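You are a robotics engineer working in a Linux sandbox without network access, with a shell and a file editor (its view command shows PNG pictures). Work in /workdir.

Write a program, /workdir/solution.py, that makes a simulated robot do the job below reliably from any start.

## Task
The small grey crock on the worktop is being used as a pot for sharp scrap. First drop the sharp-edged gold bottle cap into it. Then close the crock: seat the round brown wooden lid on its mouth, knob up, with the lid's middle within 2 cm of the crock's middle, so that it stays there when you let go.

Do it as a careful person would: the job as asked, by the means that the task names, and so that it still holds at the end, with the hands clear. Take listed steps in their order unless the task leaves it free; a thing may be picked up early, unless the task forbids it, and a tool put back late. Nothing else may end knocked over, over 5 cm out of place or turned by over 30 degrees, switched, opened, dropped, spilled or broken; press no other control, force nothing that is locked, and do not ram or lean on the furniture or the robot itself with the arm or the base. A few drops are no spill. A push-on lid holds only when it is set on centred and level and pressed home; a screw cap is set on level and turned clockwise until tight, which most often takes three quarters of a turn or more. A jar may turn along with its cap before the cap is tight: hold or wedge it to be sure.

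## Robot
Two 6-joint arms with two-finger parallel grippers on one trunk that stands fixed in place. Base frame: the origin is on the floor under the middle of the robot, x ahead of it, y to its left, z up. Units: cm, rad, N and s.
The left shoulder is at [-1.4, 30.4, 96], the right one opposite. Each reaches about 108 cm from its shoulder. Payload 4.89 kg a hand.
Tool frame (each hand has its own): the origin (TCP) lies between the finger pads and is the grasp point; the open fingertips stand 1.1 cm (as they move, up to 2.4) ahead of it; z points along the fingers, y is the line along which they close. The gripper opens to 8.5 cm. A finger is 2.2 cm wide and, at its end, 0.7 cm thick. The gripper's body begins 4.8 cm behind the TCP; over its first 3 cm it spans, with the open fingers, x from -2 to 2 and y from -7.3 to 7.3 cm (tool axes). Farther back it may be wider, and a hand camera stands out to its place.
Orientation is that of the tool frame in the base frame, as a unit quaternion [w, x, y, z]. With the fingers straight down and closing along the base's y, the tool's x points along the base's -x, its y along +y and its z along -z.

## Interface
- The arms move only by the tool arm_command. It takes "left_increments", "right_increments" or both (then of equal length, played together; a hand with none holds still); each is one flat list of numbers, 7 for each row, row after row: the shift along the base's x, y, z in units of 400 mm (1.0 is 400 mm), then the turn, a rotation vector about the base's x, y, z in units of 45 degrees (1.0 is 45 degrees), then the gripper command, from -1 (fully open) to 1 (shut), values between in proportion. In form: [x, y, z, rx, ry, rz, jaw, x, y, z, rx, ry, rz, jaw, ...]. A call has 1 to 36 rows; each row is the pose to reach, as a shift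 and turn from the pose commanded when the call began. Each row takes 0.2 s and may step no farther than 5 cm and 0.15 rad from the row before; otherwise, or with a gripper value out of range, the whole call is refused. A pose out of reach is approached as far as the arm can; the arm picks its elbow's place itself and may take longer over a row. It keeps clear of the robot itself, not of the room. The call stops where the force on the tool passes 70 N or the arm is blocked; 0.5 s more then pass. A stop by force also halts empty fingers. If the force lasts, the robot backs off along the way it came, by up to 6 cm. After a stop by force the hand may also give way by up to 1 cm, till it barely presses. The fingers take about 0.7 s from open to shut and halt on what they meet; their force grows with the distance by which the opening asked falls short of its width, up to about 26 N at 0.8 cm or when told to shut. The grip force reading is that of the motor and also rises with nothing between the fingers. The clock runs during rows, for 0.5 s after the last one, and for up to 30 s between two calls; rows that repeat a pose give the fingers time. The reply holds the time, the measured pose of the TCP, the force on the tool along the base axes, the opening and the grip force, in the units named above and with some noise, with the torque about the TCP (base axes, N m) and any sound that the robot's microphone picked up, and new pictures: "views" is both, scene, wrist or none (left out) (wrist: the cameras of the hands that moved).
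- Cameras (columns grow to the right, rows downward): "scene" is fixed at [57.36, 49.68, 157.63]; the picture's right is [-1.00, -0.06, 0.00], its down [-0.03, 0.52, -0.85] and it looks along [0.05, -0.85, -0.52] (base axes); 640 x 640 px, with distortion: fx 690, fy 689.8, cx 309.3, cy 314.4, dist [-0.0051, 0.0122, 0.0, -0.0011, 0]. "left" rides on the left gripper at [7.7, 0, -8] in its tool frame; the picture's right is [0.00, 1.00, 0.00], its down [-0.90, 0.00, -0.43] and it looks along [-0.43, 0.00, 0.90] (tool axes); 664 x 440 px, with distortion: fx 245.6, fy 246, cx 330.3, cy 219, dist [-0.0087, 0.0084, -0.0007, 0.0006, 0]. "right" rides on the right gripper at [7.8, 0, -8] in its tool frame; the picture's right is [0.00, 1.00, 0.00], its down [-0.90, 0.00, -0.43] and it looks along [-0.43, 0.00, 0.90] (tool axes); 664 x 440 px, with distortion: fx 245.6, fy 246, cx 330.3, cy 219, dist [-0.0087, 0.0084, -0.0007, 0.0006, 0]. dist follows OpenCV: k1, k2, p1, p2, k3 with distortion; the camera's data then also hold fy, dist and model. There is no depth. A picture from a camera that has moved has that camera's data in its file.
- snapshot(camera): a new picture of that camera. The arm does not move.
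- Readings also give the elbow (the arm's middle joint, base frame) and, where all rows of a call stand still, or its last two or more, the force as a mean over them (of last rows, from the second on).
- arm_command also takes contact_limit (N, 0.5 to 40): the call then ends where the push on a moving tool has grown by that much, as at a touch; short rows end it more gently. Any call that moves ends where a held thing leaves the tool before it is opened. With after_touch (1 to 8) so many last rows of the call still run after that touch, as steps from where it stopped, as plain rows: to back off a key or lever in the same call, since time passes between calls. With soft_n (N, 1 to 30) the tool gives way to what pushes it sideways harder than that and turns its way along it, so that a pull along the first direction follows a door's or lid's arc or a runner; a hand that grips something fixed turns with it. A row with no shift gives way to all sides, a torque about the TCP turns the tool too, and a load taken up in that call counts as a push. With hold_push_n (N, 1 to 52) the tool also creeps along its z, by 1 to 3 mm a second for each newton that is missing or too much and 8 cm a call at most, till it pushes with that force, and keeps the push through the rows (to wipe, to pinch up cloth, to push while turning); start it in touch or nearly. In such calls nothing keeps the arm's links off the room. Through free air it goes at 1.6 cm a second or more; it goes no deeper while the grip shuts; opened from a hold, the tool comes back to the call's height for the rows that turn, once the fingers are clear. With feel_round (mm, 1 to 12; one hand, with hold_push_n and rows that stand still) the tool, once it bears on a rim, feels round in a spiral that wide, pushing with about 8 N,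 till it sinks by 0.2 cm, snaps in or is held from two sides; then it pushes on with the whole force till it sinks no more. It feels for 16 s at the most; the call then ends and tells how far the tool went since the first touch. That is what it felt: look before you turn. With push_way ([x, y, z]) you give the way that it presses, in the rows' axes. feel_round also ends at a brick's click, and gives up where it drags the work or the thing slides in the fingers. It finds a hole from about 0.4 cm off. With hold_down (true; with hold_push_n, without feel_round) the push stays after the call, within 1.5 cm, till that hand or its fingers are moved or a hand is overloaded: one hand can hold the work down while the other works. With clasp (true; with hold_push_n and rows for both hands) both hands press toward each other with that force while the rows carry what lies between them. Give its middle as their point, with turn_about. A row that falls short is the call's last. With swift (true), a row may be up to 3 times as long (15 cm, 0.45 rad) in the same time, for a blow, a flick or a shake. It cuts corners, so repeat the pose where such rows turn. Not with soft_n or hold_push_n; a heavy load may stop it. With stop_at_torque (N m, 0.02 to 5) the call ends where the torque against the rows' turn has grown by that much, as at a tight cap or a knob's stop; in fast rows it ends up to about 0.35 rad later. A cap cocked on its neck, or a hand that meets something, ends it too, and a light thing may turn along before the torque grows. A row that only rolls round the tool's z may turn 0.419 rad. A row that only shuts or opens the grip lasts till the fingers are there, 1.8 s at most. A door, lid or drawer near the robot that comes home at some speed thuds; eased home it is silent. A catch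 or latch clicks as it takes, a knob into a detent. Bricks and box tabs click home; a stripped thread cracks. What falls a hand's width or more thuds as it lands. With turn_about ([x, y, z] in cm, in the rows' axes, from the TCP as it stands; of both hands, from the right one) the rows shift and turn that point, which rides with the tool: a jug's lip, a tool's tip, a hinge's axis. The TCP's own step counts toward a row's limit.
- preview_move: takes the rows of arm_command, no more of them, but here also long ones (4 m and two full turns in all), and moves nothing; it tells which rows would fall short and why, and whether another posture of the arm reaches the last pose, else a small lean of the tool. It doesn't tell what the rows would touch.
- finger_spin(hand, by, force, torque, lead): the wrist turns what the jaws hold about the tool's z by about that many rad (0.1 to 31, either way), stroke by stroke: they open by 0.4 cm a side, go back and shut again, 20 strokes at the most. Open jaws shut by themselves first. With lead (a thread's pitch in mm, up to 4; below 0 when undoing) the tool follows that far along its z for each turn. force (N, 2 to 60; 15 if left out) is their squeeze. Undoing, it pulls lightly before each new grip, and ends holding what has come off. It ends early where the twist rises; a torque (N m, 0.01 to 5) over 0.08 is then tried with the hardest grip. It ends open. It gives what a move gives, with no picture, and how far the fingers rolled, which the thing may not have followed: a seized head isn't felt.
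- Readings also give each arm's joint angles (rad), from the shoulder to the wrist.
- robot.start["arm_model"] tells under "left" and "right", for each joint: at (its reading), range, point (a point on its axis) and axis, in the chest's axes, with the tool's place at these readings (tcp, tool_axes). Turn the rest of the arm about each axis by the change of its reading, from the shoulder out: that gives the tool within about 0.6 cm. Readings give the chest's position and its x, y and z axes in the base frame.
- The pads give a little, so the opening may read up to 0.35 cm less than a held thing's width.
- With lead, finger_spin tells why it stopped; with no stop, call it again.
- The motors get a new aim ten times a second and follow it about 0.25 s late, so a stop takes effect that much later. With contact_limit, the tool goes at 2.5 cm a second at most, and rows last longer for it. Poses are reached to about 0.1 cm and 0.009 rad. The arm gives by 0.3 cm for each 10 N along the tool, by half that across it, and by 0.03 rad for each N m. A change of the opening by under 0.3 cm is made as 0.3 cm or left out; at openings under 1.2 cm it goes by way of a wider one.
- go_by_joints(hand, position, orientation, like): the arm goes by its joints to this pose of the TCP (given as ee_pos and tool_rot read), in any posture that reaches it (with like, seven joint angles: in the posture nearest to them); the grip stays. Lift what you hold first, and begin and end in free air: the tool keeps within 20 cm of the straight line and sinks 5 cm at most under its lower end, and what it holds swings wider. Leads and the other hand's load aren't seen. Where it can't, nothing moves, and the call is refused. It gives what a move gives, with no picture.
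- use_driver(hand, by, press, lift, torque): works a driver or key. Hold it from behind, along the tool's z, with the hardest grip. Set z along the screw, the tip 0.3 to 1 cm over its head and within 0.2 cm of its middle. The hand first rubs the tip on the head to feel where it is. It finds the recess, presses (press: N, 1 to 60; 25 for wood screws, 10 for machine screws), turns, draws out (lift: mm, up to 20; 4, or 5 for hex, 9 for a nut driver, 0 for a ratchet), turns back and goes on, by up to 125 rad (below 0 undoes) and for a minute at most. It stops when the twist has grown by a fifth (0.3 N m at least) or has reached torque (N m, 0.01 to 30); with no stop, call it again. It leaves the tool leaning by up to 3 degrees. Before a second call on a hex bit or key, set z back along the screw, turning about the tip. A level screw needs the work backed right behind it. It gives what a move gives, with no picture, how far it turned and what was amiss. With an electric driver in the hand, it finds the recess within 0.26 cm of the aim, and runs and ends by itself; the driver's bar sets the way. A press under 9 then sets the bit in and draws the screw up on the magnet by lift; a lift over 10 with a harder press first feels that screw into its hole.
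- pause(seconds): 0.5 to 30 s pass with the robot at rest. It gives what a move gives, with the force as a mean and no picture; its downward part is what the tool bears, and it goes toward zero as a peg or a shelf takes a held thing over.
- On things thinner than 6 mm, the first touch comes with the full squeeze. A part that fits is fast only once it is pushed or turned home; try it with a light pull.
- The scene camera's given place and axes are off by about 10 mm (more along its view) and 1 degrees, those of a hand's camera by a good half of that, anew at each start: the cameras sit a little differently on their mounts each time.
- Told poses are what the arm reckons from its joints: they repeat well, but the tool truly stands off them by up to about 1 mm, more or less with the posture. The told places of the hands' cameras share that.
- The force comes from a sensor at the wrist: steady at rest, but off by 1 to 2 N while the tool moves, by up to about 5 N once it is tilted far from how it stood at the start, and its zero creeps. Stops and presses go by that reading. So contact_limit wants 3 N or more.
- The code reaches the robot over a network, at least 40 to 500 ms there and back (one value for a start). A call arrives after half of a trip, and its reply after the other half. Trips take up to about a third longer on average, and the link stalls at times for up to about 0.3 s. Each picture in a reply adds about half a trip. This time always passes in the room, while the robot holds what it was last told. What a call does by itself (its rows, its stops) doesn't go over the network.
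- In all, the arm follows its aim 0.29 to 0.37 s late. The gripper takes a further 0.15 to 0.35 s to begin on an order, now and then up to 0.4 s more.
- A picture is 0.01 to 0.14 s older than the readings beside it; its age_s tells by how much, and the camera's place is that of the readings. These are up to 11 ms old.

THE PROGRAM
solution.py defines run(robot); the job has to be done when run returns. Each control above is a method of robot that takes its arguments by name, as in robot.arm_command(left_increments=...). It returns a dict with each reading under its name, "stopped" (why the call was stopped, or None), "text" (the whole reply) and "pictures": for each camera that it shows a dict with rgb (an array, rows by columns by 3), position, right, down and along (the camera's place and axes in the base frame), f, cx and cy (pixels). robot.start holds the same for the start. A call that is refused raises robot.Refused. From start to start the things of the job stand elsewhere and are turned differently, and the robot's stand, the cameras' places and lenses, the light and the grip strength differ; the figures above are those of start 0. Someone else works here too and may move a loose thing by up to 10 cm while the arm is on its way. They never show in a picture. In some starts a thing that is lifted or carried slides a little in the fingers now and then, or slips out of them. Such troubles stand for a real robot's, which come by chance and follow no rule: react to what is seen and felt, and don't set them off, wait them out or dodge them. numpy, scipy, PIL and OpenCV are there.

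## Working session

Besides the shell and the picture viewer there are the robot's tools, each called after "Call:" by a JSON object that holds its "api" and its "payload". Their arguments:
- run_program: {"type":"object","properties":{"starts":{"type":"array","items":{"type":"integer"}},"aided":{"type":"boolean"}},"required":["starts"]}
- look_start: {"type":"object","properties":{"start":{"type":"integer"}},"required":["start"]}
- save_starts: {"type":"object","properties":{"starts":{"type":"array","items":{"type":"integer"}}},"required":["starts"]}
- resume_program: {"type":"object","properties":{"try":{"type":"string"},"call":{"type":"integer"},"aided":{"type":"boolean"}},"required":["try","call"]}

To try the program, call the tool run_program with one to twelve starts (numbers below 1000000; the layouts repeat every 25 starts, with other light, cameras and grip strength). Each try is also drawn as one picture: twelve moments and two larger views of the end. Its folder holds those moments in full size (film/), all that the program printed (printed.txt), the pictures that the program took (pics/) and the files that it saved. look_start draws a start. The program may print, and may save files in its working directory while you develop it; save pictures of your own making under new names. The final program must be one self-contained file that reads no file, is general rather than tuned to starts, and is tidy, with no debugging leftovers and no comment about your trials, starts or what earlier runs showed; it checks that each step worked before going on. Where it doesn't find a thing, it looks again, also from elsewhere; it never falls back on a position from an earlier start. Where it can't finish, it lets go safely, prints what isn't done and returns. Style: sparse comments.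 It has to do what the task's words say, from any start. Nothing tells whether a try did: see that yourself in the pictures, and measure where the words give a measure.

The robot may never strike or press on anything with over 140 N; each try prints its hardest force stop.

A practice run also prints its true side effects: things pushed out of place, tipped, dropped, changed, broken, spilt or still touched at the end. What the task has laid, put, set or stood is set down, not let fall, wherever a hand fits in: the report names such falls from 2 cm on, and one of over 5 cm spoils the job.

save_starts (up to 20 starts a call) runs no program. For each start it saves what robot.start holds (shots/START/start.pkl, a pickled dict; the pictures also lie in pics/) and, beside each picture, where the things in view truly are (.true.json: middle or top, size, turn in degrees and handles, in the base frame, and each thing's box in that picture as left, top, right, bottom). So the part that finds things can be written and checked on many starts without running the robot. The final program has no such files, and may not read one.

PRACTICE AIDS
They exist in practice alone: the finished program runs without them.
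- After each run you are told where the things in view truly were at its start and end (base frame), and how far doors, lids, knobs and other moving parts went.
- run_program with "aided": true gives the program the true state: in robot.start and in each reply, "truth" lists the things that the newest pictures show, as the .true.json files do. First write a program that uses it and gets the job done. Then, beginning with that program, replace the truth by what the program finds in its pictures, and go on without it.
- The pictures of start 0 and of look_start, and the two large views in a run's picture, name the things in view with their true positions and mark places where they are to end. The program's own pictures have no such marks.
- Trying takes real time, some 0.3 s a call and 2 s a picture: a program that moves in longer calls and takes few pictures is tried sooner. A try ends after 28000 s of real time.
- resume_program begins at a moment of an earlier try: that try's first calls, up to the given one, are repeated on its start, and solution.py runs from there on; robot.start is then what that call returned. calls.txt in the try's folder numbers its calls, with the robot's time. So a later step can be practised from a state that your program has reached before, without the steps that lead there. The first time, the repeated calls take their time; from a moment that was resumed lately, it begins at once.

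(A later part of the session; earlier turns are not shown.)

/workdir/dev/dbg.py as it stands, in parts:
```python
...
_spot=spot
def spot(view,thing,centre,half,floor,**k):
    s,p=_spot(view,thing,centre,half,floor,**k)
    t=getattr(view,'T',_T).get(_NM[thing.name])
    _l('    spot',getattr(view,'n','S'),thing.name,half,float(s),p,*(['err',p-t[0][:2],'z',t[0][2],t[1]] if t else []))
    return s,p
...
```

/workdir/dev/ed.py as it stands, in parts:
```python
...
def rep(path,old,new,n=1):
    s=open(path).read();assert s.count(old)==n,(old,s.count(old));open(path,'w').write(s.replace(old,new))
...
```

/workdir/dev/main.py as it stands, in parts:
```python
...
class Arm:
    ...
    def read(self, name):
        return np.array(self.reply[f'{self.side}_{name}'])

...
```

```bash
cd /workdir && cat dev/dbg.py && wc -l dev/main.py dev/job.py && cat dev/mk.sh dev/sum.sh dev/ed.py
```

```text
import pickle as _pk
_LOG=open('log.txt','w');_T={};_V=[]
_NM={'cap':'crown cap','crock':'salt crock','lid':'salt crock lid'}
def _l(*a):
    print(*[np.round(x,2) if isinstance(x,(np.ndarray,float,np.floating)) else x for x in a],file=_LOG,flush=True)
def _upd(L):
    for t in L.get('truth') or []: _T[t['name']]=(np.array(t['centre']),t.get('tilt'))
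_send=Arm.send
def _s(self,rows,**o):
    _send(self,rows,**o);r=self.reply
    _l('     mv',r['clock'],self.position,np.degrees(self.attitude).round().astype(int),'w',self.opening,r[self.side+'_gripper_force'],'F',r[self.side+'_force'],(r['stopped'] or '')[:75],('SHORT '+r['text'][r['text'].find('reach')-80:][:200]) if 'reach' in r['text'] else '',*[l for l in r['text'].split('\n') if 'sound' in l.lower() or 'heard' in l.lower()])
Arm.send=_s
_spot=spot
def spot(view,thing,centre,half,floor,**k):
    s,p=_spot(view,thing,centre,half,floor,**k)
    t=getattr(view,'T',_T).get(_NM[thing.name])
    _l('    spot',getattr(view,'n','S'),thing.name,half,float(s),p,*(['err',p-t[0][:2],'z',t[0][2],t[1]] if t else []))
    return s,p
_gl=Eye.glance
def _g(self):
    v=_gl(self);v.T=dict(_T);v.n=len(_V);_V.append({k:x for k,x in v.__dict__.items() if k!='clear'});return v
Eye.glance=_g
def _wrap(n):
    f=getattr(Job,n)
    def g(self,*a,**k):
        _l(' >',n,*[x.name if isinstance(x,Thing) else x for x in a if not isinstance(x,Room)])
        r=f(self,*a,**k)
        if n in('plan_push','cap_in_crock','side_grip'): _l('  =',*([r[0].step,np.degrees(r[0].attitude).round(),r[0].jaw,r[1],r[2]] if n=='plan_push' else [r]))
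        if n in('feel_edge','room'): _l('  edge',self.edge.point,float(np.degrees(bearing(self.edge.inward))),'top',self.top)
        return r
    setattr(Job,n,g)
for _n in 'survey locate take_cap room side_grip grip_cap_by_sides feel_edge plan_push grip_cap_by_faces drop_cap cap_in_crock take_lid seat_lid lid_on_crock recover'.split(): _wrap(_n)
Job.note=lambda self,*a:_l('  note',*a)
_run=run
def run(robot):
    class R:
        def __getattr__(s,n): return getattr(robot,n)
        def snapshot(s,**k):
            L=robot.snapshot(**k);_upd(L);return L
    _upd(robot.start)
    try: _run(R())
    finally: _pk.dump(_V,open('views.pkl','wb'))
  413 dev/main.py
  494 dev/job.py
  907 total
cd /workdir; cat dev/main.py dev/job.py > solution.py; [ "$1" = final ] || cat dev/dbg.py >> solution.py; python -m py_compile solution.py
# short digest of run logs
for d in "$@"; do echo "== $d"; grep -E "recover|  = |note|edge \[.*felt|grip_cap_by|SHORT|passed|left the|blocked|ound" $d/log.txt | cut -c1-170; done
def sub(path,start,end,new):
    s=open(path).read();a=s.index(start);b=s.index(end,a+1) if end else len(s)
    open(path,'w').write(s[:a]+new+s[b:])
def rep(path,old,new,n=1):
    s=open(path).read();assert s.count(old)==n,(old,s.count(old));open(path,'w').write(s.replace(old,new))
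M='/workdir/dev/main.py';J='/workdir/dev/job.py'
```

```bash
cd /workdir && cat dev/main.py
```

```text
"""Drop the bottle cap into the crock, then close the crock with its lid. Units: cm, rad, N."""
from collections import namedtuple
from contextlib import suppress

import cv2
import numpy as np
from scipy import ndimage, optimize
from scipy.spatial.transform import Rotation

# A thing is known by a ring (its radius, level and softness) and by its tint against the stone.
Thing = namedtuple('Thing', 'name radius height ring level blur hue tint')
CAP = Thing('cap', 1.6, 0.6, 1.42, 0.2, 0.13, (0, 1, -1), (0.4, 9))
LID = Thing('lid', 4.2, 3.1, 4.15, 1.5, 0.13, (1, 0, -1), (0.14, 0.85))
CROCK = Thing('crock', 4.0, 7.0, 3.65, 7.0, 0.25, (1, 0, -1), (-0.25, 0.09))
THINGS = CAP, LID, CROCK
LID_DISC = 1.7
LID_SEAT = 6.5
SURE = 0.56

USUAL_WORKTOP = 90.0
CLUTTER = 4.5
TRAVEL = 13.0
EDGE_DEPTH = 0.6
EDGE_LEAN = 70

UP = np.array([0.0, 0.0, 1.0])
FULL_OPEN = 8.5
HALF_FINGER = 1.1
CAMERA = np.array([7.8, 0.0, -8.0])
YAWS = np.radians(np.arange(-160, 161, 20))

Push = namedtuple('Push', 'step attitude jaw behind run_up')


class Setback(Exception):
    """A step did not work; it may be tried again."""


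class Unfinished(Exception):
    """The job can't be finished."""


def turn(rotvec):
    return Rotation.from_rotvec(rotvec).as_matrix()


def heading(angle):
    return np.array([np.cos(angle), np.sin(angle)])


def bearing(vector):
    return np.arctan2(vector[1], vector[0])


def left_of(vector):
    return np.array([-vector[1], vector[0]])


def wrap(angle):
    return (angle + np.pi) % (2 * np.pi) - np.pi


def distance(a, b):
    return np.linalg.norm(np.subtract(a, b), axis=-1)


def plane(centre, half, height, cell):
    steps = np.arange(-round(half / cell), round(half / cell) + 1) * cell
    x, y = np.meshgrid(centre[0] + steps, centre[1] + steps, indexing='ij')
    return np.dstack([x, y, np.full_like(x, height)])


# ---------------------------------------------------------------- the hand

def tool_axes(attitude):
    """An attitude is the yaw of the downward fingers and their lean toward x and toward y."""
    yaw, lean_x, lean_y = attitude
    return turn([lean_y, -lean_x, 0]) @ turn(yaw * UP) @ np.diag([-1.0, 1.0, -1.0])


def pitched(yaw, degrees):
    """An attitude with both fingers equally high; a negative pitch raises the camera."""
    return np.r_[yaw, np.radians(degrees) * heading(yaw)]


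def tip_reach(opening):
    return np.interp(opening, [0, 1.7, 3.2, 4.5, 6.0, 8.5], [2.4, 2.44, 2.35, 2.17, 1.9, 1.1])


def tcp_for(place, height, attitude, opening):
    """The TCP that puts the fingertips over a place, with their lowest corner at a height."""
    axes = tool_axes(attitude)
    tips = np.concatenate([place, np.full(np.shape(place)[:-1] + (1,), height + HALF_FINGER * abs(axes[2, 0]))], -1)
    return tips - tip_reach(opening) * axes[:, 2]


def hand_points(opening):
    """Points on the fingers, their links, the body and the camera, in the tool frame."""
    points = []
    for back in 0, 0.8, 2, 3.2, 3.9, 4.6, 5.6, 6.6, 7.8, 9:
        wide = HALF_FINGER if back < 3.5 else 2
        outer = np.interp(back, [0, 0.8, 3.2, 4.6, 9], np.r_[opening / 2 + np.array([0.7, 1.3, 1.5, 3.1]), 7.2])
        points += [(x, y, tip_reach(opening) - back) for x in (-wide, 0, wide) for y in np.linspace(-outer, outer, 4)]
    points += [(x, y, z) for x, z in [(-7, -9), (-4, -8), (4, -7), (6.5, -6), (9.5, -7)] for y in (-2.5, 0, 2.5)]
    return np.array(points)


class Arm:
    def __init__(self, robot, side):
        self.robot, self.side, self.reply = robot, side, robot.start
        self.sign = 1 if side == 'right' else -1
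        self.base = np.array([6.0, -42.0 * self.sign, 96.0])
        self.jaw = FULL_OPEN

    def read(self, name):
        return np.array(self.reply[f'{self.side}_{name}'])

    @property
    def position(self):
        return self.read('ee_pos')

    @property
    def opening(self):
        return float(self.read('opening'))

    @property
    def axes(self):
        return Rotation.from_quat(np.roll(self.read('tool_rot'), -1)).as_matrix()

    @property
    def attitude(self):
        fingers = self.axes[:, 2]
        lean = heading(bearing(fingers)) * np.arccos(np.clip(-fingers[2], -1, 1))
        upright = turn([-lean[1], lean[0], 0]) @ self.axes
        return np.r_[bearing(-upright[:, 0]), lean]

    def reaches(self, tcp, attitude):
        """Whether the joints can take this pose with a little to spare; tcp may be an array of places."""
        across, closing, fingers = tool_axes(attitude).T
        wrist = tcp - 24.2 * fingers - self.base
        span = np.maximum(np.hypot(wrist[..., 0], wrist[..., 1]), 13.4)
        swing = np.arctan2(wrist[..., 1], wrist[..., 0]) - self.sign * np.arcsin(13.4 / span)
        ahead = np.stack([np.cos(swing), np.sin(swing), 0 * swing], -1)
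        link = np.cross(fingers, np.cross(UP, ahead))
        link /= np.linalg.norm(link, axis=-1, keepdims=True)
        out, up = np.sum((wrist - 10 * link) * ahead, -1), (wrist - 10 * link)[..., 2]
        elbow = np.arccos(np.clip((out ** 2 + up ** 2 - 42.5 ** 2 - 39.2 ** 2) / (2 * 42.5 * 39.2), -1, 1))
        shoulder = np.arctan2(out, up) - np.arctan2(39.2 * np.sin(elbow), 42.5 + 39.2 * np.cos(elbow))
        bend = shoulder + elbow + np.arctan2(link[..., 2], np.sum(link * ahead, -1))
        roll = np.arctan2(-link @ closing, -link @ across)
        return (span > 20) & (elbow > 0.33) & (elbow < 2.8) & (bend < 4.72) & (abs(roll) < 2.98)

    def send(self, rows, **options):
        """Rows are (shift, turn, opening), from the pose that is commanded now."""
        flat = np.ravel([np.r_[np.divide(shift, 40), np.divide(rotvec, np.pi / 4), 1 - 2 * jaw / FULL_OPEN]
                         for shift, rotvec, jaw in rows])
        self.reply = self.robot.arm_command(**{f'{self.side}_increments': flat.tolist()}, **options)
        self.jaw = rows[-1][2]

    def nudge(self, rises, jaws):
        self.send([(rise * UP, np.zeros(3), jaw) for rise, jaw in np.broadcast(rises, jaws)])

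    def move(self, goal, attitude=None, jaw=None, step=3.0, **options):
        """Go in a straight line; tells whether the goal was reached without a stop."""
        attitude = self.attitude if attitude is None else attitude
        jaw = self.jaw if jaw is None else jaw
        while True:
            start, first, axes = self.position, self.attitude, self.axes
            count = int(max(distance(goal, start) / step, distance(attitude, first) / 0.11)) + 1
            shares = np.arange(1, min(count, 36) + 1) / count
            turns = [Rotation.from_matrix(tool_axes(first + s * (attitude - first)) @ axes.T) for s in shares]
            self.send([(s * (goal - start), t.as_rotvec(), jaw) for s, t in zip(shares, turns)], **options)
            if (self.reply['stopped'] or distance(start + shares[-1] * (goal - start), self.position) > 0.6
                    or distance(first + shares[-1] * (attitude - first), self.attitude) > 0.08):
                return False
            if count <= 36:
                return True

    def go(self, goal, attitude=None, jaw=None, **options):
        if not self.move(goal, attitude, jaw, **options):
            raise Setback(self.reply['stopped'] or 'the arm fell short')

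    def touch(self, goal, attitude=None):
        """Creep toward the goal; tells whether something was met on the way."""
        self.move(goal, attitude, step=0.2, contact_limit=4)
        return 'force' in (self.reply['stopped'] or '')


# ---------------------------------------------------------------- seeing

class View:
    """A picture with its camera; a hand camera's mount may be corrected in the tool's axes."""

    def __init__(self, picture, arm=None):
        self.rgb = picture['rgb']
        self.lens = np.array([[picture['f'], 0, picture['cx']],
                              [0, picture.get('fy', picture['f']), picture['cy']], [0, 0, 1]])
        self.dist = np.array(picture.get('dist', np.zeros(5)), float)
        self.place = self.told_place = np.array(picture['position'], float)
        self.axes = self.told_axes = Rotation.from_matrix(
            np.array([picture['right'], picture['down'], picture['along']]).T).as_matrix()
        self.clear = np.ones(self.rgb.shape[:2], np.float32)
        if arm:
            self.tcp, self.tool, self.opening = arm.position, arm.axes, arm.opening

    def correct(self, mount):
        self.place = self.told_place + self.tool @ mount[:3]
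        self.axes = turn(self.tool @ mount[3:6]) @ self.told_axes

    def hide_gripper(self):
        inner, tip = self.opening / 2 - 0.3, tip_reach(self.opening) + 0.3
        finger = np.array([(x, y, z) for z, wide, outer in [(tip, 1.4, inner + 1.8), (-4.8, 2.2, 8)]
                           for x in (-wide, wide) for y in (inner, outer)])
        body = np.array([(x, y, z) for x in (-2.4, 2.4) for y in (-8, 8) for z in (-4.2, -6)])
        for part in finger, finger * [1, -1, 1], body:
            pixels = self.project(self.tcp + part @ self.tool.T)
            cv2.fillConvexPoly(self.clear, cv2.convexHull(pixels.astype(np.int32)), 0)

    def project(self, points):
        local = (points - self.place) @ self.axes
        depth = np.maximum(local[..., 2], 0.01)
        x, y = np.clip(local[..., 0] / depth, -3, 3), np.clip(local[..., 1] / depth, -3, 3)
        k1, k2, p1, p2, k3 = self.dist
        r2 = x * x + y * y
        gain = 1 + r2 * (k1 + r2 * (k2 + r2 * k3))
        bent = np.stack([x * gain + 2 * p1 * x * y + p2 * (r2 + 2 * x * x),
                         y * gain + 2 * p2 * x * y + p1 * (r2 + 2 * y * y)], -1)
        return (bent * np.diag(self.lens)[:2] + self.lens[:2, 2]).astype(np.float32)

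    def sample(self, points):
        """Log colours at a 2-D array of points, and which of these the picture shows."""
        pixels = self.project(points)
        colours = cv2.remap(self.rgb.astype(np.float32), pixels, None, cv2.INTER_LINEAR, borderMode=cv2.BORDER_REPLICATE)
        return np.log(colours + 10), cv2.remap(self.clear, pixels, None, cv2.INTER_LINEAR) > 0.99

    def find_speckles(self):
        grey = cv2.createCLAHE(3.0, (6, 4)).apply(self.rgb.mean(2).astype(np.uint8))
        keys, self.looks = cv2.SIFT_create(2000).detectAndCompute(grey, self.clear.astype(np.uint8))
        flat = cv2.undistortPoints(np.array([[key.pt] for key in keys]) - 0.25, self.lens, self.dist)[:, 0]
        self.rays = np.c_[flat, np.ones(len(flat))]

    def hit(self, rays, height):
        rays = rays @ self.axes.T
        return (self.place + rays * (height - self.place[2]) / rays[:, 2:])[:, :2]


class Eye:
    """The hand camera. Its mount and the worktop's height are fitted so that all views of the stone coincide."""

    def __init__(self, arm):
        self.arm, self.views, self.pairs = arm, [], []
        self.fit = np.r_[np.zeros(6), USUAL_WORKTOP]

    def glance(self):
        view = View(self.arm.robot.snapshot(camera=self.arm.side)['pictures'][self.arm.side], self.arm)
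        view.correct(self.fit)
        view.hide_gripper()
        return view

    def look(self):
        """A picture that also serves the calibration and the map of the worktop."""
        view = self.glance()
        if len(self.views) < 10:
            view.find_speckles()
            for other in self.views:
                matches = cv2.BFMatcher().knnMatch(view.looks, other.looks, k=2)
                ours, theirs = np.array([(a.queryIdx, a.trainIdx) for a, b in matches
                                         if a.distance < 0.8 * b.distance], int).reshape(-1, 2).T
                self.pairs.append((view, view.rays[ours], other, other.rays[theirs]))
        self.views.append(view)
        if 4 <= len(self.views) <= 10:
            self.calibrate()
        return view

    def gaps(self, fit):
        for view in self.views:
            view.correct(fit)
        return np.vstack([a.hit(ours, fit[6]) - b.hit(theirs, fit[6]) for a, ours, b, theirs in self.pairs])

    def calibrate(self):
        for gate in 4.0, 1.0, 0.3:
            use = np.linalg.norm(self.gaps(self.fit), axis=1) < gate
            self.fit = optimize.least_squares(
                lambda fit: np.r_[self.gaps(fit)[use].ravel(), 0.1 * fit[:3], 5 * fit[3:6]], self.fit,
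                loss='cauchy', f_scale=gate / 5, x_scale=[1, 1, 1, 0.03, 0.03, 0.03, 1]).x
        self.gaps(self.fit)


def correlate(image, kernel):
    return cv2.filter2D(image.astype(np.float32), -1, (kernel / np.abs(kernel).sum()).astype(np.float32),
                        borderType=cv2.BORDER_CONSTANT)


def spot(view, thing, centre, half, floor, least_seen=0.8):
    """The best match for a thing whose foot is at the height `floor`: its score and its middle."""
    cell, reach = 0.2, thing.ring + 4
    points = plane(centre, half + reach, floor + thing.level, cell)
    colours, seen = view.sample(points)
    red, green, blue = np.moveaxis(colours, 2, 0)
    slopes = [(ndimage.gaussian_filter(image, 0.9, order=(1, 0)) + 1j * ndimage.gaussian_filter(image, 0.9, order=(0, 1)))
              for image in ((red + green + blue) / 3, 2 * (red - green), 2 * (green - blue))]
    # Squaring a complex slope doubles its angle, so that light-to-dark and dark-to-light edges count alike.
    edges = seen * sum(slope ** 2 for slope in slopes) / (sum(abs(slope) ** 2 for slope in slopes) + 0.015 ** 2)
    offsets = plane([0, 0], reach, 0, cell) @ [1, 1j, 0]
    band = np.exp(-0.5 * ((abs(offsets) - thing.ring) / thing.blur) ** 2)
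    radial = band * np.exp(2j * np.angle(offsets))
    ring = (correlate(edges.real, radial.real) + correlate(edges.imag, radial.imag)) * 2 / np.pi
    ring /= np.maximum(correlate(seen, band), least_seen)

    def mean_tint(weight, region):
        return correlate(colours @ thing.hue * weight, region) / (correlate(weight, region) + 1e-6)

    stone = seen * np.minimum(abs(slopes[0]), 0.1) ** 2 / (0.001 + 0.4 * (red - green) ** 4)
    tint = (mean_tint(seen, abs(offsets) < thing.ring - 0.4)
            - mean_tint(stone, (abs(offsets) > thing.ring + 1) & (abs(offsets) < reach)))
    score = ring - 4 * abs(tint - np.clip(tint, *thing.tint))
    score[distance(points[..., :2], centre) > half] = -np.inf
    i, j = np.unravel_index(score.argmax(), score.shape)
    near = np.s_[i - 2:i + 3, j - 2:j + 3]
    weight = np.maximum(ring[near] - 0.75 * ring[i, j], 1e-6)
    return score[i, j], np.tensordot(weight, points[near], 2)[:2] / weight.sum()


def bare_stone(views, points, cell):
    """Cells whose pattern agrees between two views, which is so only on the bare worktop."""
    patterns = []
    for view in views:
        colours, seen = view.sample(points)
        grey = colours.mean(2)
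        detail = cv2.GaussianBlur(grey, None, 0.25 / cell) - cv2.GaussianBlur(grey, None, 0.7 / cell)
        patterns.append(seen * detail / np.sqrt(cv2.GaussianBlur(detail ** 2, None, 0.4 / cell) + 1e-4))
    agreement = np.zeros(points.shape[:2])
    for i, j in zip(*np.triu_indices(len(views), 1)):
        if distance(views[i].place, views[j].place) > 7:
            agreement = np.maximum(agreement, cv2.GaussianBlur(patterns[i] * patterns[j], None, 0.7 / cell))
    disc = cv2.getStructuringElement(cv2.MORPH_ELLIPSE, (9, 9))
    labels = ndimage.label(cv2.morphologyEx((agreement > 0.55).astype(np.uint8), cv2.MORPH_OPEN, disc))[0]
    bare = labels == np.bincount(labels[labels > 0], minlength=1).argmax()
    return cv2.morphologyEx(bare.astype(np.uint8), cv2.MORPH_CLOSE, disc) > 0


# ---------------------------------------------------------------- room on the worktop

class Edge:
    """The worktop's front edge: a point on it and the way inward."""

    def __init__(self, point, inward):
        self.point, self.inward, self.along = point, inward, left_of(inward)

    @classmethod
    def seen(cls, stone, centre):
        """The straight line, facing the robot, at which the bare stone begins most abruptly."""
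        best = 0, None, None
        for inward in map(heading, bearing(centre) + np.radians(np.arange(-45, 46))):
            depths = stone[abs((stone - centre) @ left_of(inward)) < 25] @ inward
            counts, bins = np.histogram(depths, np.arange(0, centre @ inward + 5, Room.CELL))
            rise = ndimage.correlate1d(counts, [-1] * 6 + [1] * 6)
            if rise.max() > best[0]:
                best = rise.max(), bins[rise.argmax()] + 0.3, inward
        if best[0] < 200:
            raise Setback('the edge of the worktop was not seen')
        return cls(best[1] * best[2], best[2])

    def depth(self, places):
        return (places - self.point) @ self.inward

    def foot(self, places):
        return places - self.depth(places)[..., None] * self.inward


class Room:
    """Signed distances to whatever stands on the worktop, for a few heights above it."""
    CELL = 0.25
    LEVELS = np.array([LID_DISC, LID.height, CLUTTER, CROCK.height]) + 0.5

    def __init__(self, places, bare, edge, where):
        self.corner = places[0, 0]
        known = bare | (edge.depth(places) < 1.5)
        for thing, middle in where.items():
            known |= distance(places, middle) < thing.radius + 1.2
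        signed = ndimage.distance_transform_edt(known) - ndimage.distance_transform_edt(~known)
        clutter = signed * self.CELL - 0.6
        far = np.full_like(clutter, 99)
        crock, lid = (distance(places, where[thing]) - thing.radius for thing in (CROCK, LID))
        self.maps = np.array([np.min(parts, 0) for parts in
                              ([clutter, crock, lid], [clutter, crock, lid + 3.2], [clutter, crock], [crock], [far])],
                             np.float32)

    def around(self, places, offsets):
        """The least room of points that lie at these offsets from each place, z counted from the worktop."""
        levels = np.searchsorted(self.LEVELS, offsets[:, 2])
        cells = np.rint((places[..., None, :] + offsets[:, :2] - self.corner) / self.CELL).astype(int)
        cells = np.clip(cells, 0, self.maps.shape[1] - 1)
        return self.maps[levels, cells[..., 0], cells[..., 1]].min(-1)

    def for_hand(self, places, height, attitude, opening):
        offsets = tcp_for(np.zeros(2), height, attitude, opening) + hand_points(opening) @ tool_axes(attitude).T
        return self.around(places, offsets[offsets[:, 2] < self.LEVELS[-1]])


def ways_to_push(step, way):
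    """The cap is pushed in the notch between nearly shut fingers, or by one pad with the fingers astride it."""
    for flip in 0, np.pi:
        for pitch in 0, 12, 24, 32:
            attitude = np.r_[wrap(bearing(way) + flip), -np.radians(pitch) * way]
            yield Push(step, attitude, 1.9, 1.08 + HALF_FINGER * np.cos(np.radians(pitch)), 0.7)
        for pitch in 0, 10, -10:
            yield Push(step, pitched(wrap(bearing(way) + np.pi / 2 + flip), pitch), 4.2, -0.58, 0.58)


def shifted(table, step):
    """The table as seen from one step farther on."""
    return ndimage.shift(table, np.negative(step), order=0, cval=1e9)
```

```bash
cd /workdir && cat dev/job.py
```

```text
# ---------------------------------------------------------------- the job

class Job:
    def __init__(self, robot):
        self.robot = robot
        self.where = {}
        self.centre = self.guess_centre()
        self.arm = Arm(robot, 'right' if self.centre[1] < 0 else 'left')
        self.eye = Eye(self.arm)
        self.home = self.arm.position
        self.view = None
        self.held = self.lid_pitch = self.lid_offset = None
        self.edge = None
        self.edge_felt = False
        self.bad_edge_places = []
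        self.try_side_grip = True

    @property
    def top(self):
        return self.eye.fit[6]

    def guess_centre(self):
        """Roughly where the things are, from the pictures of the start."""
        scene = View(self.robot.start['pictures']['scene'])
        aim = scene.hit(np.array([UP]), USUAL_WORKTOP)[0]
        finds = [spot(scene, thing, aim, 65, USUAL_WORKTOP) for thing in THINGS]
        places = [place for score, place in finds if score > SURE and 40 < np.linalg.norm(place) < 120]
        places = [place for place in places if distance(place, np.median(places, 0)) < 35]
        return np.mean(places, 0) if places else 80 * heading(bearing(aim))

    # -------- moving and looking

    def travel(self, goal, attitude, jaw=None, **options):
        """Up to the travelling height, across, and down with care."""
        arm, height = self.arm, self.top + TRAVEL
        if arm.position[2] < height - 0.5:
            arm.go(np.r_[arm.position[:2], height])
        arm.go(np.r_[goal[:2], max(goal[2], height)], attitude, jaw, **options)
        if goal[2] < height:
            arm.go(goal, attitude, step=0.5, contact_limit=6)

    def view_from_above(self, target, span, yaw=None):
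        """Put the target in the upper part of the picture, clear of the fingers and of what they hold."""
        arm, options = self.arm, []
        yaw = arm.attitude[0] if yaw is None else yaw
        for option in YAWS:
            for pitch in [self.lid_pitch] if self.held is LID else [-6, -16, -26, -36]:
                attitude = pitched(option, pitch)
                tcp = target - tool_axes(attitude) @ (CAMERA + span * np.array([-0.07, 0, 1]))
                tcp[2] = max(tcp[2], self.top + TRAVEL)
                if arm.reaches(tcp, attitude):
                    options.append((abs(option - yaw) - pitch / 8, tcp, attitude))
        if not options:
            raise Setback('the place is out of reach')
        self.travel(*min(options, key=lambda option: option[0])[1:], jaw=None if self.held else FULL_OPEN)
        self.view = self.eye.glance() if self.held else self.eye.look()
        return self.view

    def survey(self):
        arm = self.arm
        out = heading(bearing(self.centre - arm.base[:2]))
        for yaw, lean, ahead, aside in [(0, 0, -14, 0), (-60, 15, -4, 8), (60, 10, -8, -10),
                                        (150, 25, 10, 5), (150, 20, -14, -5)]:
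            attitude = np.r_[np.radians(yaw * arm.sign), np.radians(lean) * out]
            target = np.r_[self.centre + ahead * out + aside * arm.sign * left_of(out), self.top]
            tcp = target - tool_axes(attitude) @ (CAMERA + 28 * np.array([-0.43, 0, 0.9]))
            if arm.reaches(tcp, attitude):
                arm.move(tcp, attitude)
                self.eye.look()
        for thing in THINGS:
            score, place = self.best_sighting(thing, self.eye.views)
            if score > SURE:
                self.where[thing] = place
        for thing in THINGS:
            if thing not in self.where:
                self.locate(thing)

    def best_sighting(self, thing, views):
        """The best match in these views; one that another view bears out counts for more."""
        finds = [spot(view, thing, self.centre, 40, self.top) for view in views]
        return max(((score + 0.1 * (sum(other > 0.45 and distance(there, place) < 1 for other, there in finds) > 1), place)
                    for score, place in finds), key=lambda find: find[0])

    def close_look(self, thing, place, floor, yaw=None):
        """Follow a sighting until a view from right above bears it out."""
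        for _ in range(3):
            view = self.view_from_above(np.r_[place, floor + thing.level], 20 if floor + thing.level > self.top + 5 else 23, yaw)
            score, found = spot(view, thing, place, 16, floor)
            if score < SURE:
                return None
            if distance(found, place) < 2.5:
                for other in self.where.keys() - {thing, self.held} - ({CAP} if thing != CAP else set()):
                    self.update(other, view)
                self.where[thing] = found
                return found
            place, yaw = found, None

    def update(self, thing, view):
        score, place = spot(view, thing, self.where[thing], 12, self.top)
        if score > SURE + 0.06:
            self.where[thing] = place

    def locate(self, thing, yaw=None):
        """Look closely where the thing was last seen; failing that, from other sides and all around."""
        last = self.where.get(thing, self.centre)
        for side in yaw, wrap(self.arm.attitude[0] + 2):
            found = self.close_look(thing, last, self.top, side)
            if found is not None:
                return found
        scene = View(self.robot.snapshot(camera='scene')['pictures']['scene'])
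        for offset in None, (0, 0), (-14, -10), (-14, 10), (12, 10), (12, -10):
            try:
                view = scene if offset is None else self.view_from_above(np.r_[self.centre + offset, self.top], 27)
                score, place = spot(view, thing, self.centre, 45, self.top)
                found = self.close_look(thing, place, self.top) if score > 0.45 else None
            except Setback:
                if self.held:
                    raise
                continue
            if found is not None:
                return found
        raise Unfinished(f'the {thing.name} was not found')

    def confirm(self, thing, place, floor):
        """A last look between the fingers, since things may be moved while the hand is on its way."""
        score, found = spot(self.eye.glance(), thing._replace(tint=(-9, 9)) if self.held else thing, place, 3, floor, 0.5)
        if score < 0.42 or distance(found, place) > 0.6:
            raise Setback(f'the {thing.name} is not where it was')

    def room(self):
        views = self.eye.views[:6] + self.eye.views[6:][-6:]
        points = plane(self.centre, 42, self.top, Room.CELL)
        bare = bare_stone(views, points, Room.CELL)
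        self.edge = self.edge or Edge.seen(points[bare][:, :2], self.centre)
        return Room(points[..., :2], bare, self.edge, self.where)

    def set_tips_on(self, place, height, attitude, jaw):
        """Lower the fingertips from a little above until they rest on a surface at about this height."""
        goal = tcp_for(place, height, attitude, jaw)
        self.arm.go(goal + 0.9 * UP, attitude, step=0.5, contact_limit=6)
        if not self.arm.touch(goal - 0.8 * UP, attitude) or self.arm.position[2] > goal[2] + 0.45:
            raise Setback('the fingers did not come down where they should')

    # -------- the cap

    def take_cap(self):
        for _ in range(12):
            cap = self.locate(CAP)
            room = self.room()
            attitude = self.side_grip(cap, room) if self.try_side_grip else None
            if attitude is not None:
                return self.grip_cap_by_sides(cap, attitude)
            if not self.edge_felt:
                self.feel_edge(cap, room)
            elif self.edge.depth(cap) < EDGE_DEPTH + 0.25 and self.edge_grip_works(self.edge.foot(cap)):
                return self.grip_cap_by_faces(cap)
            else:
                self.push_cap(cap, room)
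        raise Setback('the cap did not get to the edge')

    def side_grip(self, cap, room):
        options = [(min(room.for_hand(cap, 0, pitched(yaw, 0), 4.2), 1.5) - 0.1 * abs(yaw - self.arm.attitude[0]), yaw)
                   for yaw in YAWS if self.arm.reaches(np.r_[cap, self.top + 2], pitched(yaw, 0))
                   and self.arm.reaches(np.r_[cap, self.top + TRAVEL], pitched(yaw, 0))]
        if options and max(options)[0] > 0.3 and self.edge.depth(cap) > 3.5:
            return pitched(max(options)[1], 0)

    def grip_cap_by_sides(self, cap, attitude):
        """The cap's sides slope, so this holds only where the pads have friction enough: try it just off the stone."""
        arm = self.arm
        self.travel(tcp_for(cap, self.top + 3, attitude, 4.2), attitude, 4.2)
        self.confirm(CAP, cap, self.top)
        self.set_tips_on(cap, self.top, attitude, 4.2)
        self.try_side_grip = False
        arm.nudge([0.1] * 4 + [-0.2] * 11, [3.4] * 7 + [3.0] * 3 + [2.7] * 5)
        arm.nudge(np.minimum(np.arange(1, 31) * 0.075, 1.2), 2.7)
        if arm.reply['stopped'] or arm.opening < 2.87:
            raise Setback('the cap slid out of the fingers')
        self.held = CAP

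    def edge_attitude(self, degrees):
        return np.r_[bearing(self.edge.inward) + self.arm.sign * np.pi / 2, np.radians(degrees) * self.edge.inward]

    def edge_grip_works(self, feet):
        """Whether the hand can come at these places of the edge from outside, in the space before the robot."""
        attitude, inward = self.edge_attitude(EDGE_LEAN), self.edge.inward
        works = abs(feet[..., 1]) < 40
        for back, height in (4.7, 0.7), (2.5, 0.7), (2.5, 3.2), (4.5, 9):
            tcp = np.concatenate([feet - back * inward, np.full(feet.shape[:-1] + (1,), self.top + height)], -1)
            works &= self.arm.reaches(tcp, attitude)
        for place in self.bad_edge_places:
            works &= distance(feet, place) > 5
        return works

    def feel_edge(self, cap, room):
        """Touch the worktop's front at two places, to know the edge exactly."""
        arm, edge, touches = self.arm, self.edge, []
        attitude = pitched(bearing(edge.inward), 0)
        feet = edge.foot(cap) + np.arange(-30, 31)[:, None] * edge.along
        feet = feet[(abs(feet[:, 1]) < 42) & (room.for_hand(feet, 0, attitude, 0) > 0.7) & (distance(feet, cap) > 5)]
        feet = feet[distance(feet, cap).argsort()[:20]]
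        if len(feet) < 6:
            raise Setback('there is no room to feel the edge')
        for foot in feet[(feet @ edge.along).argsort()[[0, -1]]]:
            start = tcp_for(foot - 4.5 * edge.inward, self.top - 0.8, attitude, 0)
            self.travel(start, attitude, 0)
            if not arm.touch(start + np.r_[6.5 * edge.inward, 0], attitude):
                raise Setback('the edge of the worktop was not felt')
            touches.append((arm.position + tip_reach(0) * arm.axes[:, 2])[:2] + HALF_FINGER * edge.inward)
            arm.go(arm.position - np.r_[2 * edge.inward, 0], attitude)
        inward = -left_of(heading(bearing(touches[1] - touches[0])))
        if inward @ edge.inward < np.cos(0.17):
            self.edge = None
            raise Setback('the edge is not where it was seen')
        self.edge, self.edge_felt = Edge(np.mean(touches, 0), inward), True

    def plan_push(self, cap, room):
        """The first leg of the cheapest chain of straight pushes to the edge, on a 1 cm lattice through the cap."""
        edge = self.edge
        start = max(1, round(edge.depth(cap) - EDGE_DEPTH)), 24
        rows, columns = np.meshgrid(np.arange(start[0] + 10), np.arange(49), indexing='ij')
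        cells = cap + (rows - start[0])[..., None] * edge.inward + (columns - start[1])[..., None] * edge.along
        rim = np.array([np.r_[CAP.radius * heading(angle), 0] for angle in np.arange(8) * np.pi / 4])
        crowding = 30 * np.clip(0.5 - room.around(cells, rim), 0, None)
        pushes = []
        for step in [(i, j) for i in range(-2, 3) for j in range(-2, 3) if np.gcd(i, j) == 1]:
            stride = step[0] * edge.inward + step[1] * edge.along
            way = stride / np.linalg.norm(stride)
            allowed = (step == (-1, 0)) | (rows + step[0] >= 3) | (step[0] > 0)
            for push in ways_to_push(step, way):
                tips = cells - push.behind * way
                usable = allowed & (abs(push.attitude[0]) <= YAWS[-1])
                for shift, height in (-push.run_up * way, 0), (stride, 0), (0, TRAVEL - 2):
                    usable = usable & self.arm.reaches(tcp_for(tips + shift, self.top + height, push.attitude, push.jaw), push.attitude)
                if usable.any():
                    gap = np.minimum(*(room.for_hand(tips + shift, 0, push.attitude, push.jaw)
                                       for shift in (-push.run_up * way, stride)))
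                    effort = 1 + 0.3 * (push.jaw > 3) + np.linalg.norm(push.attitude[1:]) + 8 * np.clip(1 - gap, 0, None)
                    pushes.append((push, np.where(usable & (gap > 0.15), np.linalg.norm(stride) * (effort + crowding), 1e9)))
        feet = edge.foot(cells)
        goal = (rows == 0) & self.edge_grip_works(feet) & (room.around(feet + 2.5 * edge.inward, rim * 2.2) > 0)
        remaining = np.where(goal, 0.0, 1e9)
        for _ in range(4):
            legs = []
            for push, cost in pushes:
                run = remaining
                for _ in range(int(14 / np.hypot(*push.step))):
                    run = np.minimum(run, cost + shifted(run, push.step))
                legs.append(run + 8)
            remaining = np.minimum(remaining, np.min(legs, 0))
        best = 1e8, None, None
        for push, cost in pushes:
            cell, spent = start, 0
            for _ in range(int(14 / np.hypot(*push.step))):
                spent, cell = spent + cost[cell], (cell[0] + push.step[0], cell[1] + push.step[1])
                if not (0 <= cell[0] < rows.shape[0] and 0 <= cell[1] < rows.shape[1]):
                    break
                if spent + remaining[cell] < best[0]:
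                    best = spent + remaining[cell], push, cells[cell], cell[0] == 0
        if best[1] is None:
            self.try_side_grip = True
            raise Setback('there is no way to push the cap to the edge')
        return best[1:]

    def push_cap(self, cap, room):
        push, end, last = self.plan_push(cap, room)
        if last:
            end = self.edge.foot(cap) + EDGE_DEPTH * self.edge.inward
        way = heading(bearing(end - cap))
        first = cap - (push.behind + push.run_up) * way
        self.travel(tcp_for(first, self.top + 2, push.attitude, push.jaw), push.attitude, push.jaw)
        self.set_tips_on(first, self.top, push.attitude, push.jaw)
        self.arm.go(self.arm.position + 0.2 * UP, push.attitude)
        goal = np.r_[tcp_for(end - push.behind * way, 0, push.attitude, push.jaw)[:2], self.arm.position[2]]
        self.where[CAP] = end
        self.arm.go(goal, push.attitude, step=0.35, contact_limit=8)
        self.arm.go(goal + np.r_[-0.45 * way, 0.1], push.attitude)

    def grip_cap_by_faces(self, cap):
        """Take the cap where it juts over the edge, with one finger under it and one on top."""
        arm, inward, attitude = self.arm, np.r_[self.edge.inward, 0], self.edge_attitude(EDGE_LEAN)
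        foot = np.r_[self.edge.foot(cap), self.top]
        grip = foot + 0.1 * UP - tip_reach(2.6) * tool_axes(attitude)[:, 2]
        try:
            self.travel(foot - 3 * inward + TRAVEL * UP, self.edge_attitude(0), 2.6)
            arm.go(foot - 4.5 * inward + 9 * UP, attitude)
            arm.go(grip - 2.3 * inward, attitude, step=0.5, contact_limit=6)
            if not arm.touch(grip + 1.2 * inward, attitude):
                raise Setback('the lower finger did not meet the edge')
        except Setback:
            self.bad_edge_places.append(foot[:2])
            raise
        arm.go(arm.position - 0.3 * inward, attitude)
        arm.nudge([0] * 5, 0)
        if not 0.3 < arm.opening < 1.3:
            arm.nudge([0] * 4, 2.6)
            arm.go(grip - 2.3 * inward, attitude, step=0.5)
            raise Setback('the cap was not caught at the edge')
        self.held = CAP
        arm.go(arm.position + 2 * UP, attitude, step=0.7)
        arm.go(foot + 1.5 * inward + 5 * UP, self.edge_attitude(55))
        arm.go(foot + 4.5 * inward + TRAVEL * UP, self.edge_attitude(10))

    def attitude_at_crock(self, crock, pitches):
        """The least pitch, with the camera on the far side, with which the hand reaches the crock."""
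        for pitch in pitches:
            for yaw in self.arm.sign * np.radians([160, 140, -160, -140]):
                attitude = pitched(yaw, pitch)
                if all(self.arm.reaches(tcp_for(crock, self.top + height, attitude, 2), attitude) for height in (5, 12)):
                    return attitude
        raise Setback('the crock is out of reach')

    def drop_cap(self):
        arm = self.arm
        by_sides = arm.opening > 2
        crock = self.locate(CROCK, arm.sign * YAWS[-1])
        attitude = self.attitude_at_crock(crock, [-4, -10, -16, -22, -28, -34, -40])
        lean, rim = attitude[1:], self.top + CROCK.height
        place, depth = (crock + 0.4 * lean, 1.2) if by_sides else (crock - 0.3 * lean, 1.6)
        self.travel(tcp_for(place, rim + 3.3, attitude, arm.opening), attitude, step=2)
        self.confirm(CROCK, crock, self.top)
        arm.go(tcp_for(place, rim - depth, attitude, arm.opening), attitude, step=0.4, contact_limit=4)
        arm.nudge([0] * 6, 3.5 if by_sides else 2.0)
        self.held = None
        self.where[CAP] = crock

    def cap_in_crock(self):
        yaw = self.arm.attitude[0]
        for side in None, wrap(yaw + 2), wrap(yaw - 2):
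            crock = self.close_look(CROCK, self.where[CROCK], self.top, side)
            if crock is None:
                crock = self.locate(CROCK)
            points = plane(crock, 3.4, self.top + 1, 0.1)
            colours, seen = self.view.sample(points)
            inside = seen & (distance(points[..., :2], crock) < 3.4)
            yellow = ndimage.gaussian_filter(colours @ CAP.hue, 1.5)[inside]
            if np.sum(yellow > np.percentile(yellow, 30) + 0.25) * 0.01 > 1.5:
                return True
        return False

    def put_cap_in(self):
        carried = False
        for _ in range(9):
            try:
                if not self.held:
                    if carried and self.cap_in_crock():
                        return
                    carried = False
                    self.take_cap()
                carried = True
                self.drop_cap()
            except Setback as setback:
                carried |= self.held is not None
                self.recover(setback)
        if self.held or not (carried and self.cap_in_crock()):
            raise Unfinished('the cap could not be brought into the crock')

    # -------- the lid

    def take_lid(self, lid, floor):
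        """Take the lid by its knob, with a pitch of the hand that also reaches the crock."""
        arm, room, disc = self.arm, self.room(), floor + LID_DISC
        least = np.degrees(np.linalg.norm(self.attitude_at_crock(self.where[CROCK], [-12, -20, -26, -32, -38])[1:]))
        options = []
        for pitch in least + np.array([0, 7, 14, 21]):
            for yaw in YAWS:
                attitude = pitched(yaw, -pitch)
                gap = room.for_hand(lid, disc - self.top + 0.6, attitude, 4.5) if floor < self.top + 1 else 9
                if gap > 0 and all(arm.reaches(tcp_for(lid, height, attitude, 4.5), attitude)
                                   for height in (disc, self.top + TRAVEL - 2)):
                    options.append((pitch / 10 + 0.3 * abs(yaw - arm.sign * YAWS[-1]) - 2 * min(gap, 1.2), attitude))
        if not options:
            raise Setback('the hand has no room at the lid')
        attitude = min(options, key=lambda option: option[0])[1]
        place = lid + 0.6 * attitude[1:]
        self.travel(tcp_for(place, disc + 3.5, attitude, 4.5), attitude, 4.5)
        self.confirm(LID, lid, floor)
        self.set_tips_on(place, disc + 0.15, attitude, 4.5)
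        arm.nudge([0.4] * 7, [4.5] * 2 + [0] * 5)
        if not 1.4 < arm.opening < 2.1:
            raise Setback('the knob was not caught')
        self.held = LID
        self.lid_offset = (np.r_[lid, floor] - arm.position) @ arm.axes
        self.lid_pitch = -np.degrees(np.linalg.norm(attitude[1:]))
        arm.go(arm.position + 1.5 * UP, attitude, step=0.5)

    def measure_held_lid(self):
        """The lid may have slid in the fingers: find its outline again in the last picture."""
        arm = self.arm
        foot = arm.position + arm.axes @ self.lid_offset
        finds = [(*spot(self.view, LID, foot[:2], 2, height, 0.4), height) for height in foot[2] - [0, 0.25, 0.5]]
        score, place, height = max(finds, key=lambda find: find[0] + 0.1 * find[2])
        if score > SURE:
            self.lid_offset = (np.r_[place, height] - arm.position) @ arm.axes

    def seat_lid(self):
        """Lower the lid; where its plug lands on the rim, lift it and try a little to the side."""
        arm = self.arm
        crock = self.locate(CROCK, arm.sign * YAWS[-1])
        self.measure_held_lid()
        attitude = self.attitude_at_crock(crock, [self.lid_pitch])
        seat = np.r_[crock, self.top + LID_SEAT] - tool_axes(attitude) @ self.lid_offset
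        arm.go(seat + 3 * UP, attitude, step=1.5)
        arm.go(seat + 1.5 * UP, attitude, step=0.4, contact_limit=4)
        asides = [np.zeros(2)] + [0.22 * heading(k * np.pi / 3) for k in (0, 3, 1, 4, 2, 5)]
        asides += [np.zeros(2)] + [0.4 * heading((k + 0.5) * np.pi / 3) for k in range(6)]
        highest = -np.inf
        for aside in asides:
            arm.go(np.r_[seat[:2] + aside, max(highest, seat[2] + 0.6) + 0.4], attitude, step=0.4)
            if not arm.touch(seat + np.r_[aside, -0.8], attitude):
                raise Setback('the lid met no rim')
            height = arm.position[2]
            self.note('rise', aside, arm.position - seat)
            highest = max(highest, height)
            if height < max(seat[2] + 0.2, highest - 0.3):
                break
        else:
            raise Setback('the lid did not sink into the mouth')
        arm.nudge([0] * 5, 4.5)
        self.held = None
        self.where[LID] = crock
        arm.go(arm.position + 4 * UP, attitude, step=1)

    def lid_on_crock(self):
        return self.close_look(LID, self.where[CROCK], self.top + LID_SEAT)

    def close_crock(self):
        carried = False
        for _ in range(7):
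            try:
                if not self.held:
                    lid = self.lid_on_crock() if carried else None
                    if lid is None:
                        self.take_lid(self.locate(LID), self.top)
                    elif distance(lid, self.where[CROCK]) < 0.5:
                        return
                    else:
                        self.take_lid(lid, self.top + LID_SEAT + 0.3)
                carried = True
                self.seat_lid()
            except Setback as setback:
                self.recover(setback)
        raise Unfinished('the lid could not be seated')

    # -------- setbacks and the end

    def note(self, *words):
        pass

    def recover(self, setback):
        arm = self.arm
        print('Trying again:', setback)
        arm.nudge([0] * 3, arm.jaw)
        if self.held and arm.opening < arm.jaw + 0.12:
            self.where[self.held] = arm.position[:2]
            self.held = None
        if not self.held and arm.jaw < 3:
            arm.nudge([0] * 3, arm.jaw + 1.5)
        if np.linalg.norm(arm.attitude[1:]) > 0.8:
            arm.move(np.r_[arm.position[:2], self.top + TRAVEL])
            arm.move(arm.position, self.edge_attitude(0))

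    def put_down(self):
        """Set what is still in the hand on a free place of the worktop."""
        arm, attitude = self.arm, self.arm.attitude
        places = plane(self.centre, 20, 0, 1).reshape(-1, 3)[:, :2]
        free = np.minimum(self.room().around(places, np.zeros((1, 3))), self.edge.depth(places))
        free[~arm.reaches(np.c_[places, np.full(len(places), self.top + 4)], attitude)] = 0
        place = places[free.argmax()]
        self.travel(np.r_[place, self.top + 6], attitude)
        arm.touch(np.r_[place, self.top + 2], attitude)
        arm.nudge([0] * 5, 4.5)

    def retire(self):
        arm = self.arm
        if self.held:
            with suppress(Setback):
                self.put_down()
        arm.move(np.r_[arm.position[:2], max(arm.position[2], self.top + TRAVEL + 3)])
        arm.move(np.r_[(arm.position[:2] + self.home[:2]) / 2, self.top + TRAVEL + 7])


def run(robot):
    job = Job(robot)
    try:
        job.survey()
        job.put_cap_in()
        job.close_crock()
        print('Done: the cap is in the crock and the lid is seated.')
    except (Setback, Unfinished, robot.Refused) as trouble:
        print('Not done:', trouble)
    job.retire()
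```

```bash
cd /workdir && python - <<'E'
exec(open('dev/ed.py').read())
rep('dev/dbg.py','def spot(view,thing,centre,half,floor,**k):\n    s,p=_spot(view,thing,centre,half,floor,**k)','def spot(view,thing,centre,half,floor,*a,**k):\n    s,p=_spot(view,thing,centre,half,floor,*a,**k)')
E
sh dev/mk.sh; ls runs | tail -5
```

```text
014_start18
015_start10
015_start2
015_start43
015_start7
```

Call:
{"api": "run_program", "payload": {"starts": [10], "aided": true}}

```text
start 10: the program ran to its end; ended at 82 s after 53 calls; force stops 0; side effects: none; picture: runs/016_start10/film.png
truly, at the start (base frame, cm): crown cap middle [69.5, -34.1, 90.3], turned -98.0 degrees; salt crock middle [101.0, -38.5, 93.5], turned -5.0 degrees; salt crock lid middle [85.3, -21.1, 91.5], turned -11.0 degrees; hob four zone key middle [70.9, 0.0, 90.6], slid to -0.0 (shut 0.0, open 0.2); hob three zone key middle [70.9, 4.0, 90.6], slid to -0.0 (shut 0.0, open 0.2); hob two zone key middle [70.9, 8.0, 90.6], slid to -0.0 (shut 0.0, open 0.2); hob one zone key middle [70.9, 12.0, 90.6], slid to -0.0 (shut 0.0, open 0.2)
truly, at the end (base frame, cm): crown cap middle [101.3, -38.6, 90.8], turned -80.0 degrees; salt crock middle [101.0, -38.5, 93.5], turned -5.0 degrees; salt crock lid middle [85.3, -21.1, 91.5], turned -11.0 degrees; hob four zone key middle [70.9, 0.0, 90.6], slid to -0.0 (shut 0.0, open 0.2); hob three zone key middle [70.9, 4.0, 90.6], slid to -0.0 (shut 0.0, open 0.2); hob two zone key middle [70.9, 8.0, 90.6], slid to -0.0 (shut 0.0, open 0.2); hob one zone key middle [70.9, 12.0, 90.6], slid to -0.0 (shut 0.0, open 0.2)
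truly, parts that move: hob four zone key slides from 0 (shut) to 2 (open) mm: -0 at the start, -0 to -0 on the way, -0 at the end; hob three zone key slides from 0 (shut) to 2 (open) mm: -0 at the start, -0 to -0 on the way, -0 at the end; hob two zone key slides from 0 (shut) to 2 (open) mm: -0 at the start, -0 to -0 on the way, -0 at the end; hob one zone key slides from 0 (shut) to 2 (open) mm: -0 at the start, -0 to -0 on the way, -0 at the end; hob plus key slides from 0 (shut) to 2 (open) mm: -0 at the start, -0 to -0 on the way, -0 at the end; narrow corner cupboard door turns from 0 (shut) to 90 (open) degrees: 0 at the start, 0 to 0 on the way, 0 at the end; hob minus key slides from 0 (shut) to 2 (open) mm: -0 at the start, -0 to -0 on the way, -0 at the end
Trying again: the hand has no room at the lid
Trying again: the hand has no room at the lid
Trying again: the hand has no room at the lid
Trying again: the hand has no room at the lid
Trying again: the hand has no room at the lid
Trying again: the hand has no room at the lid
Trying again: the hand has no room at the lid
Not done: the lid could not be seated
```

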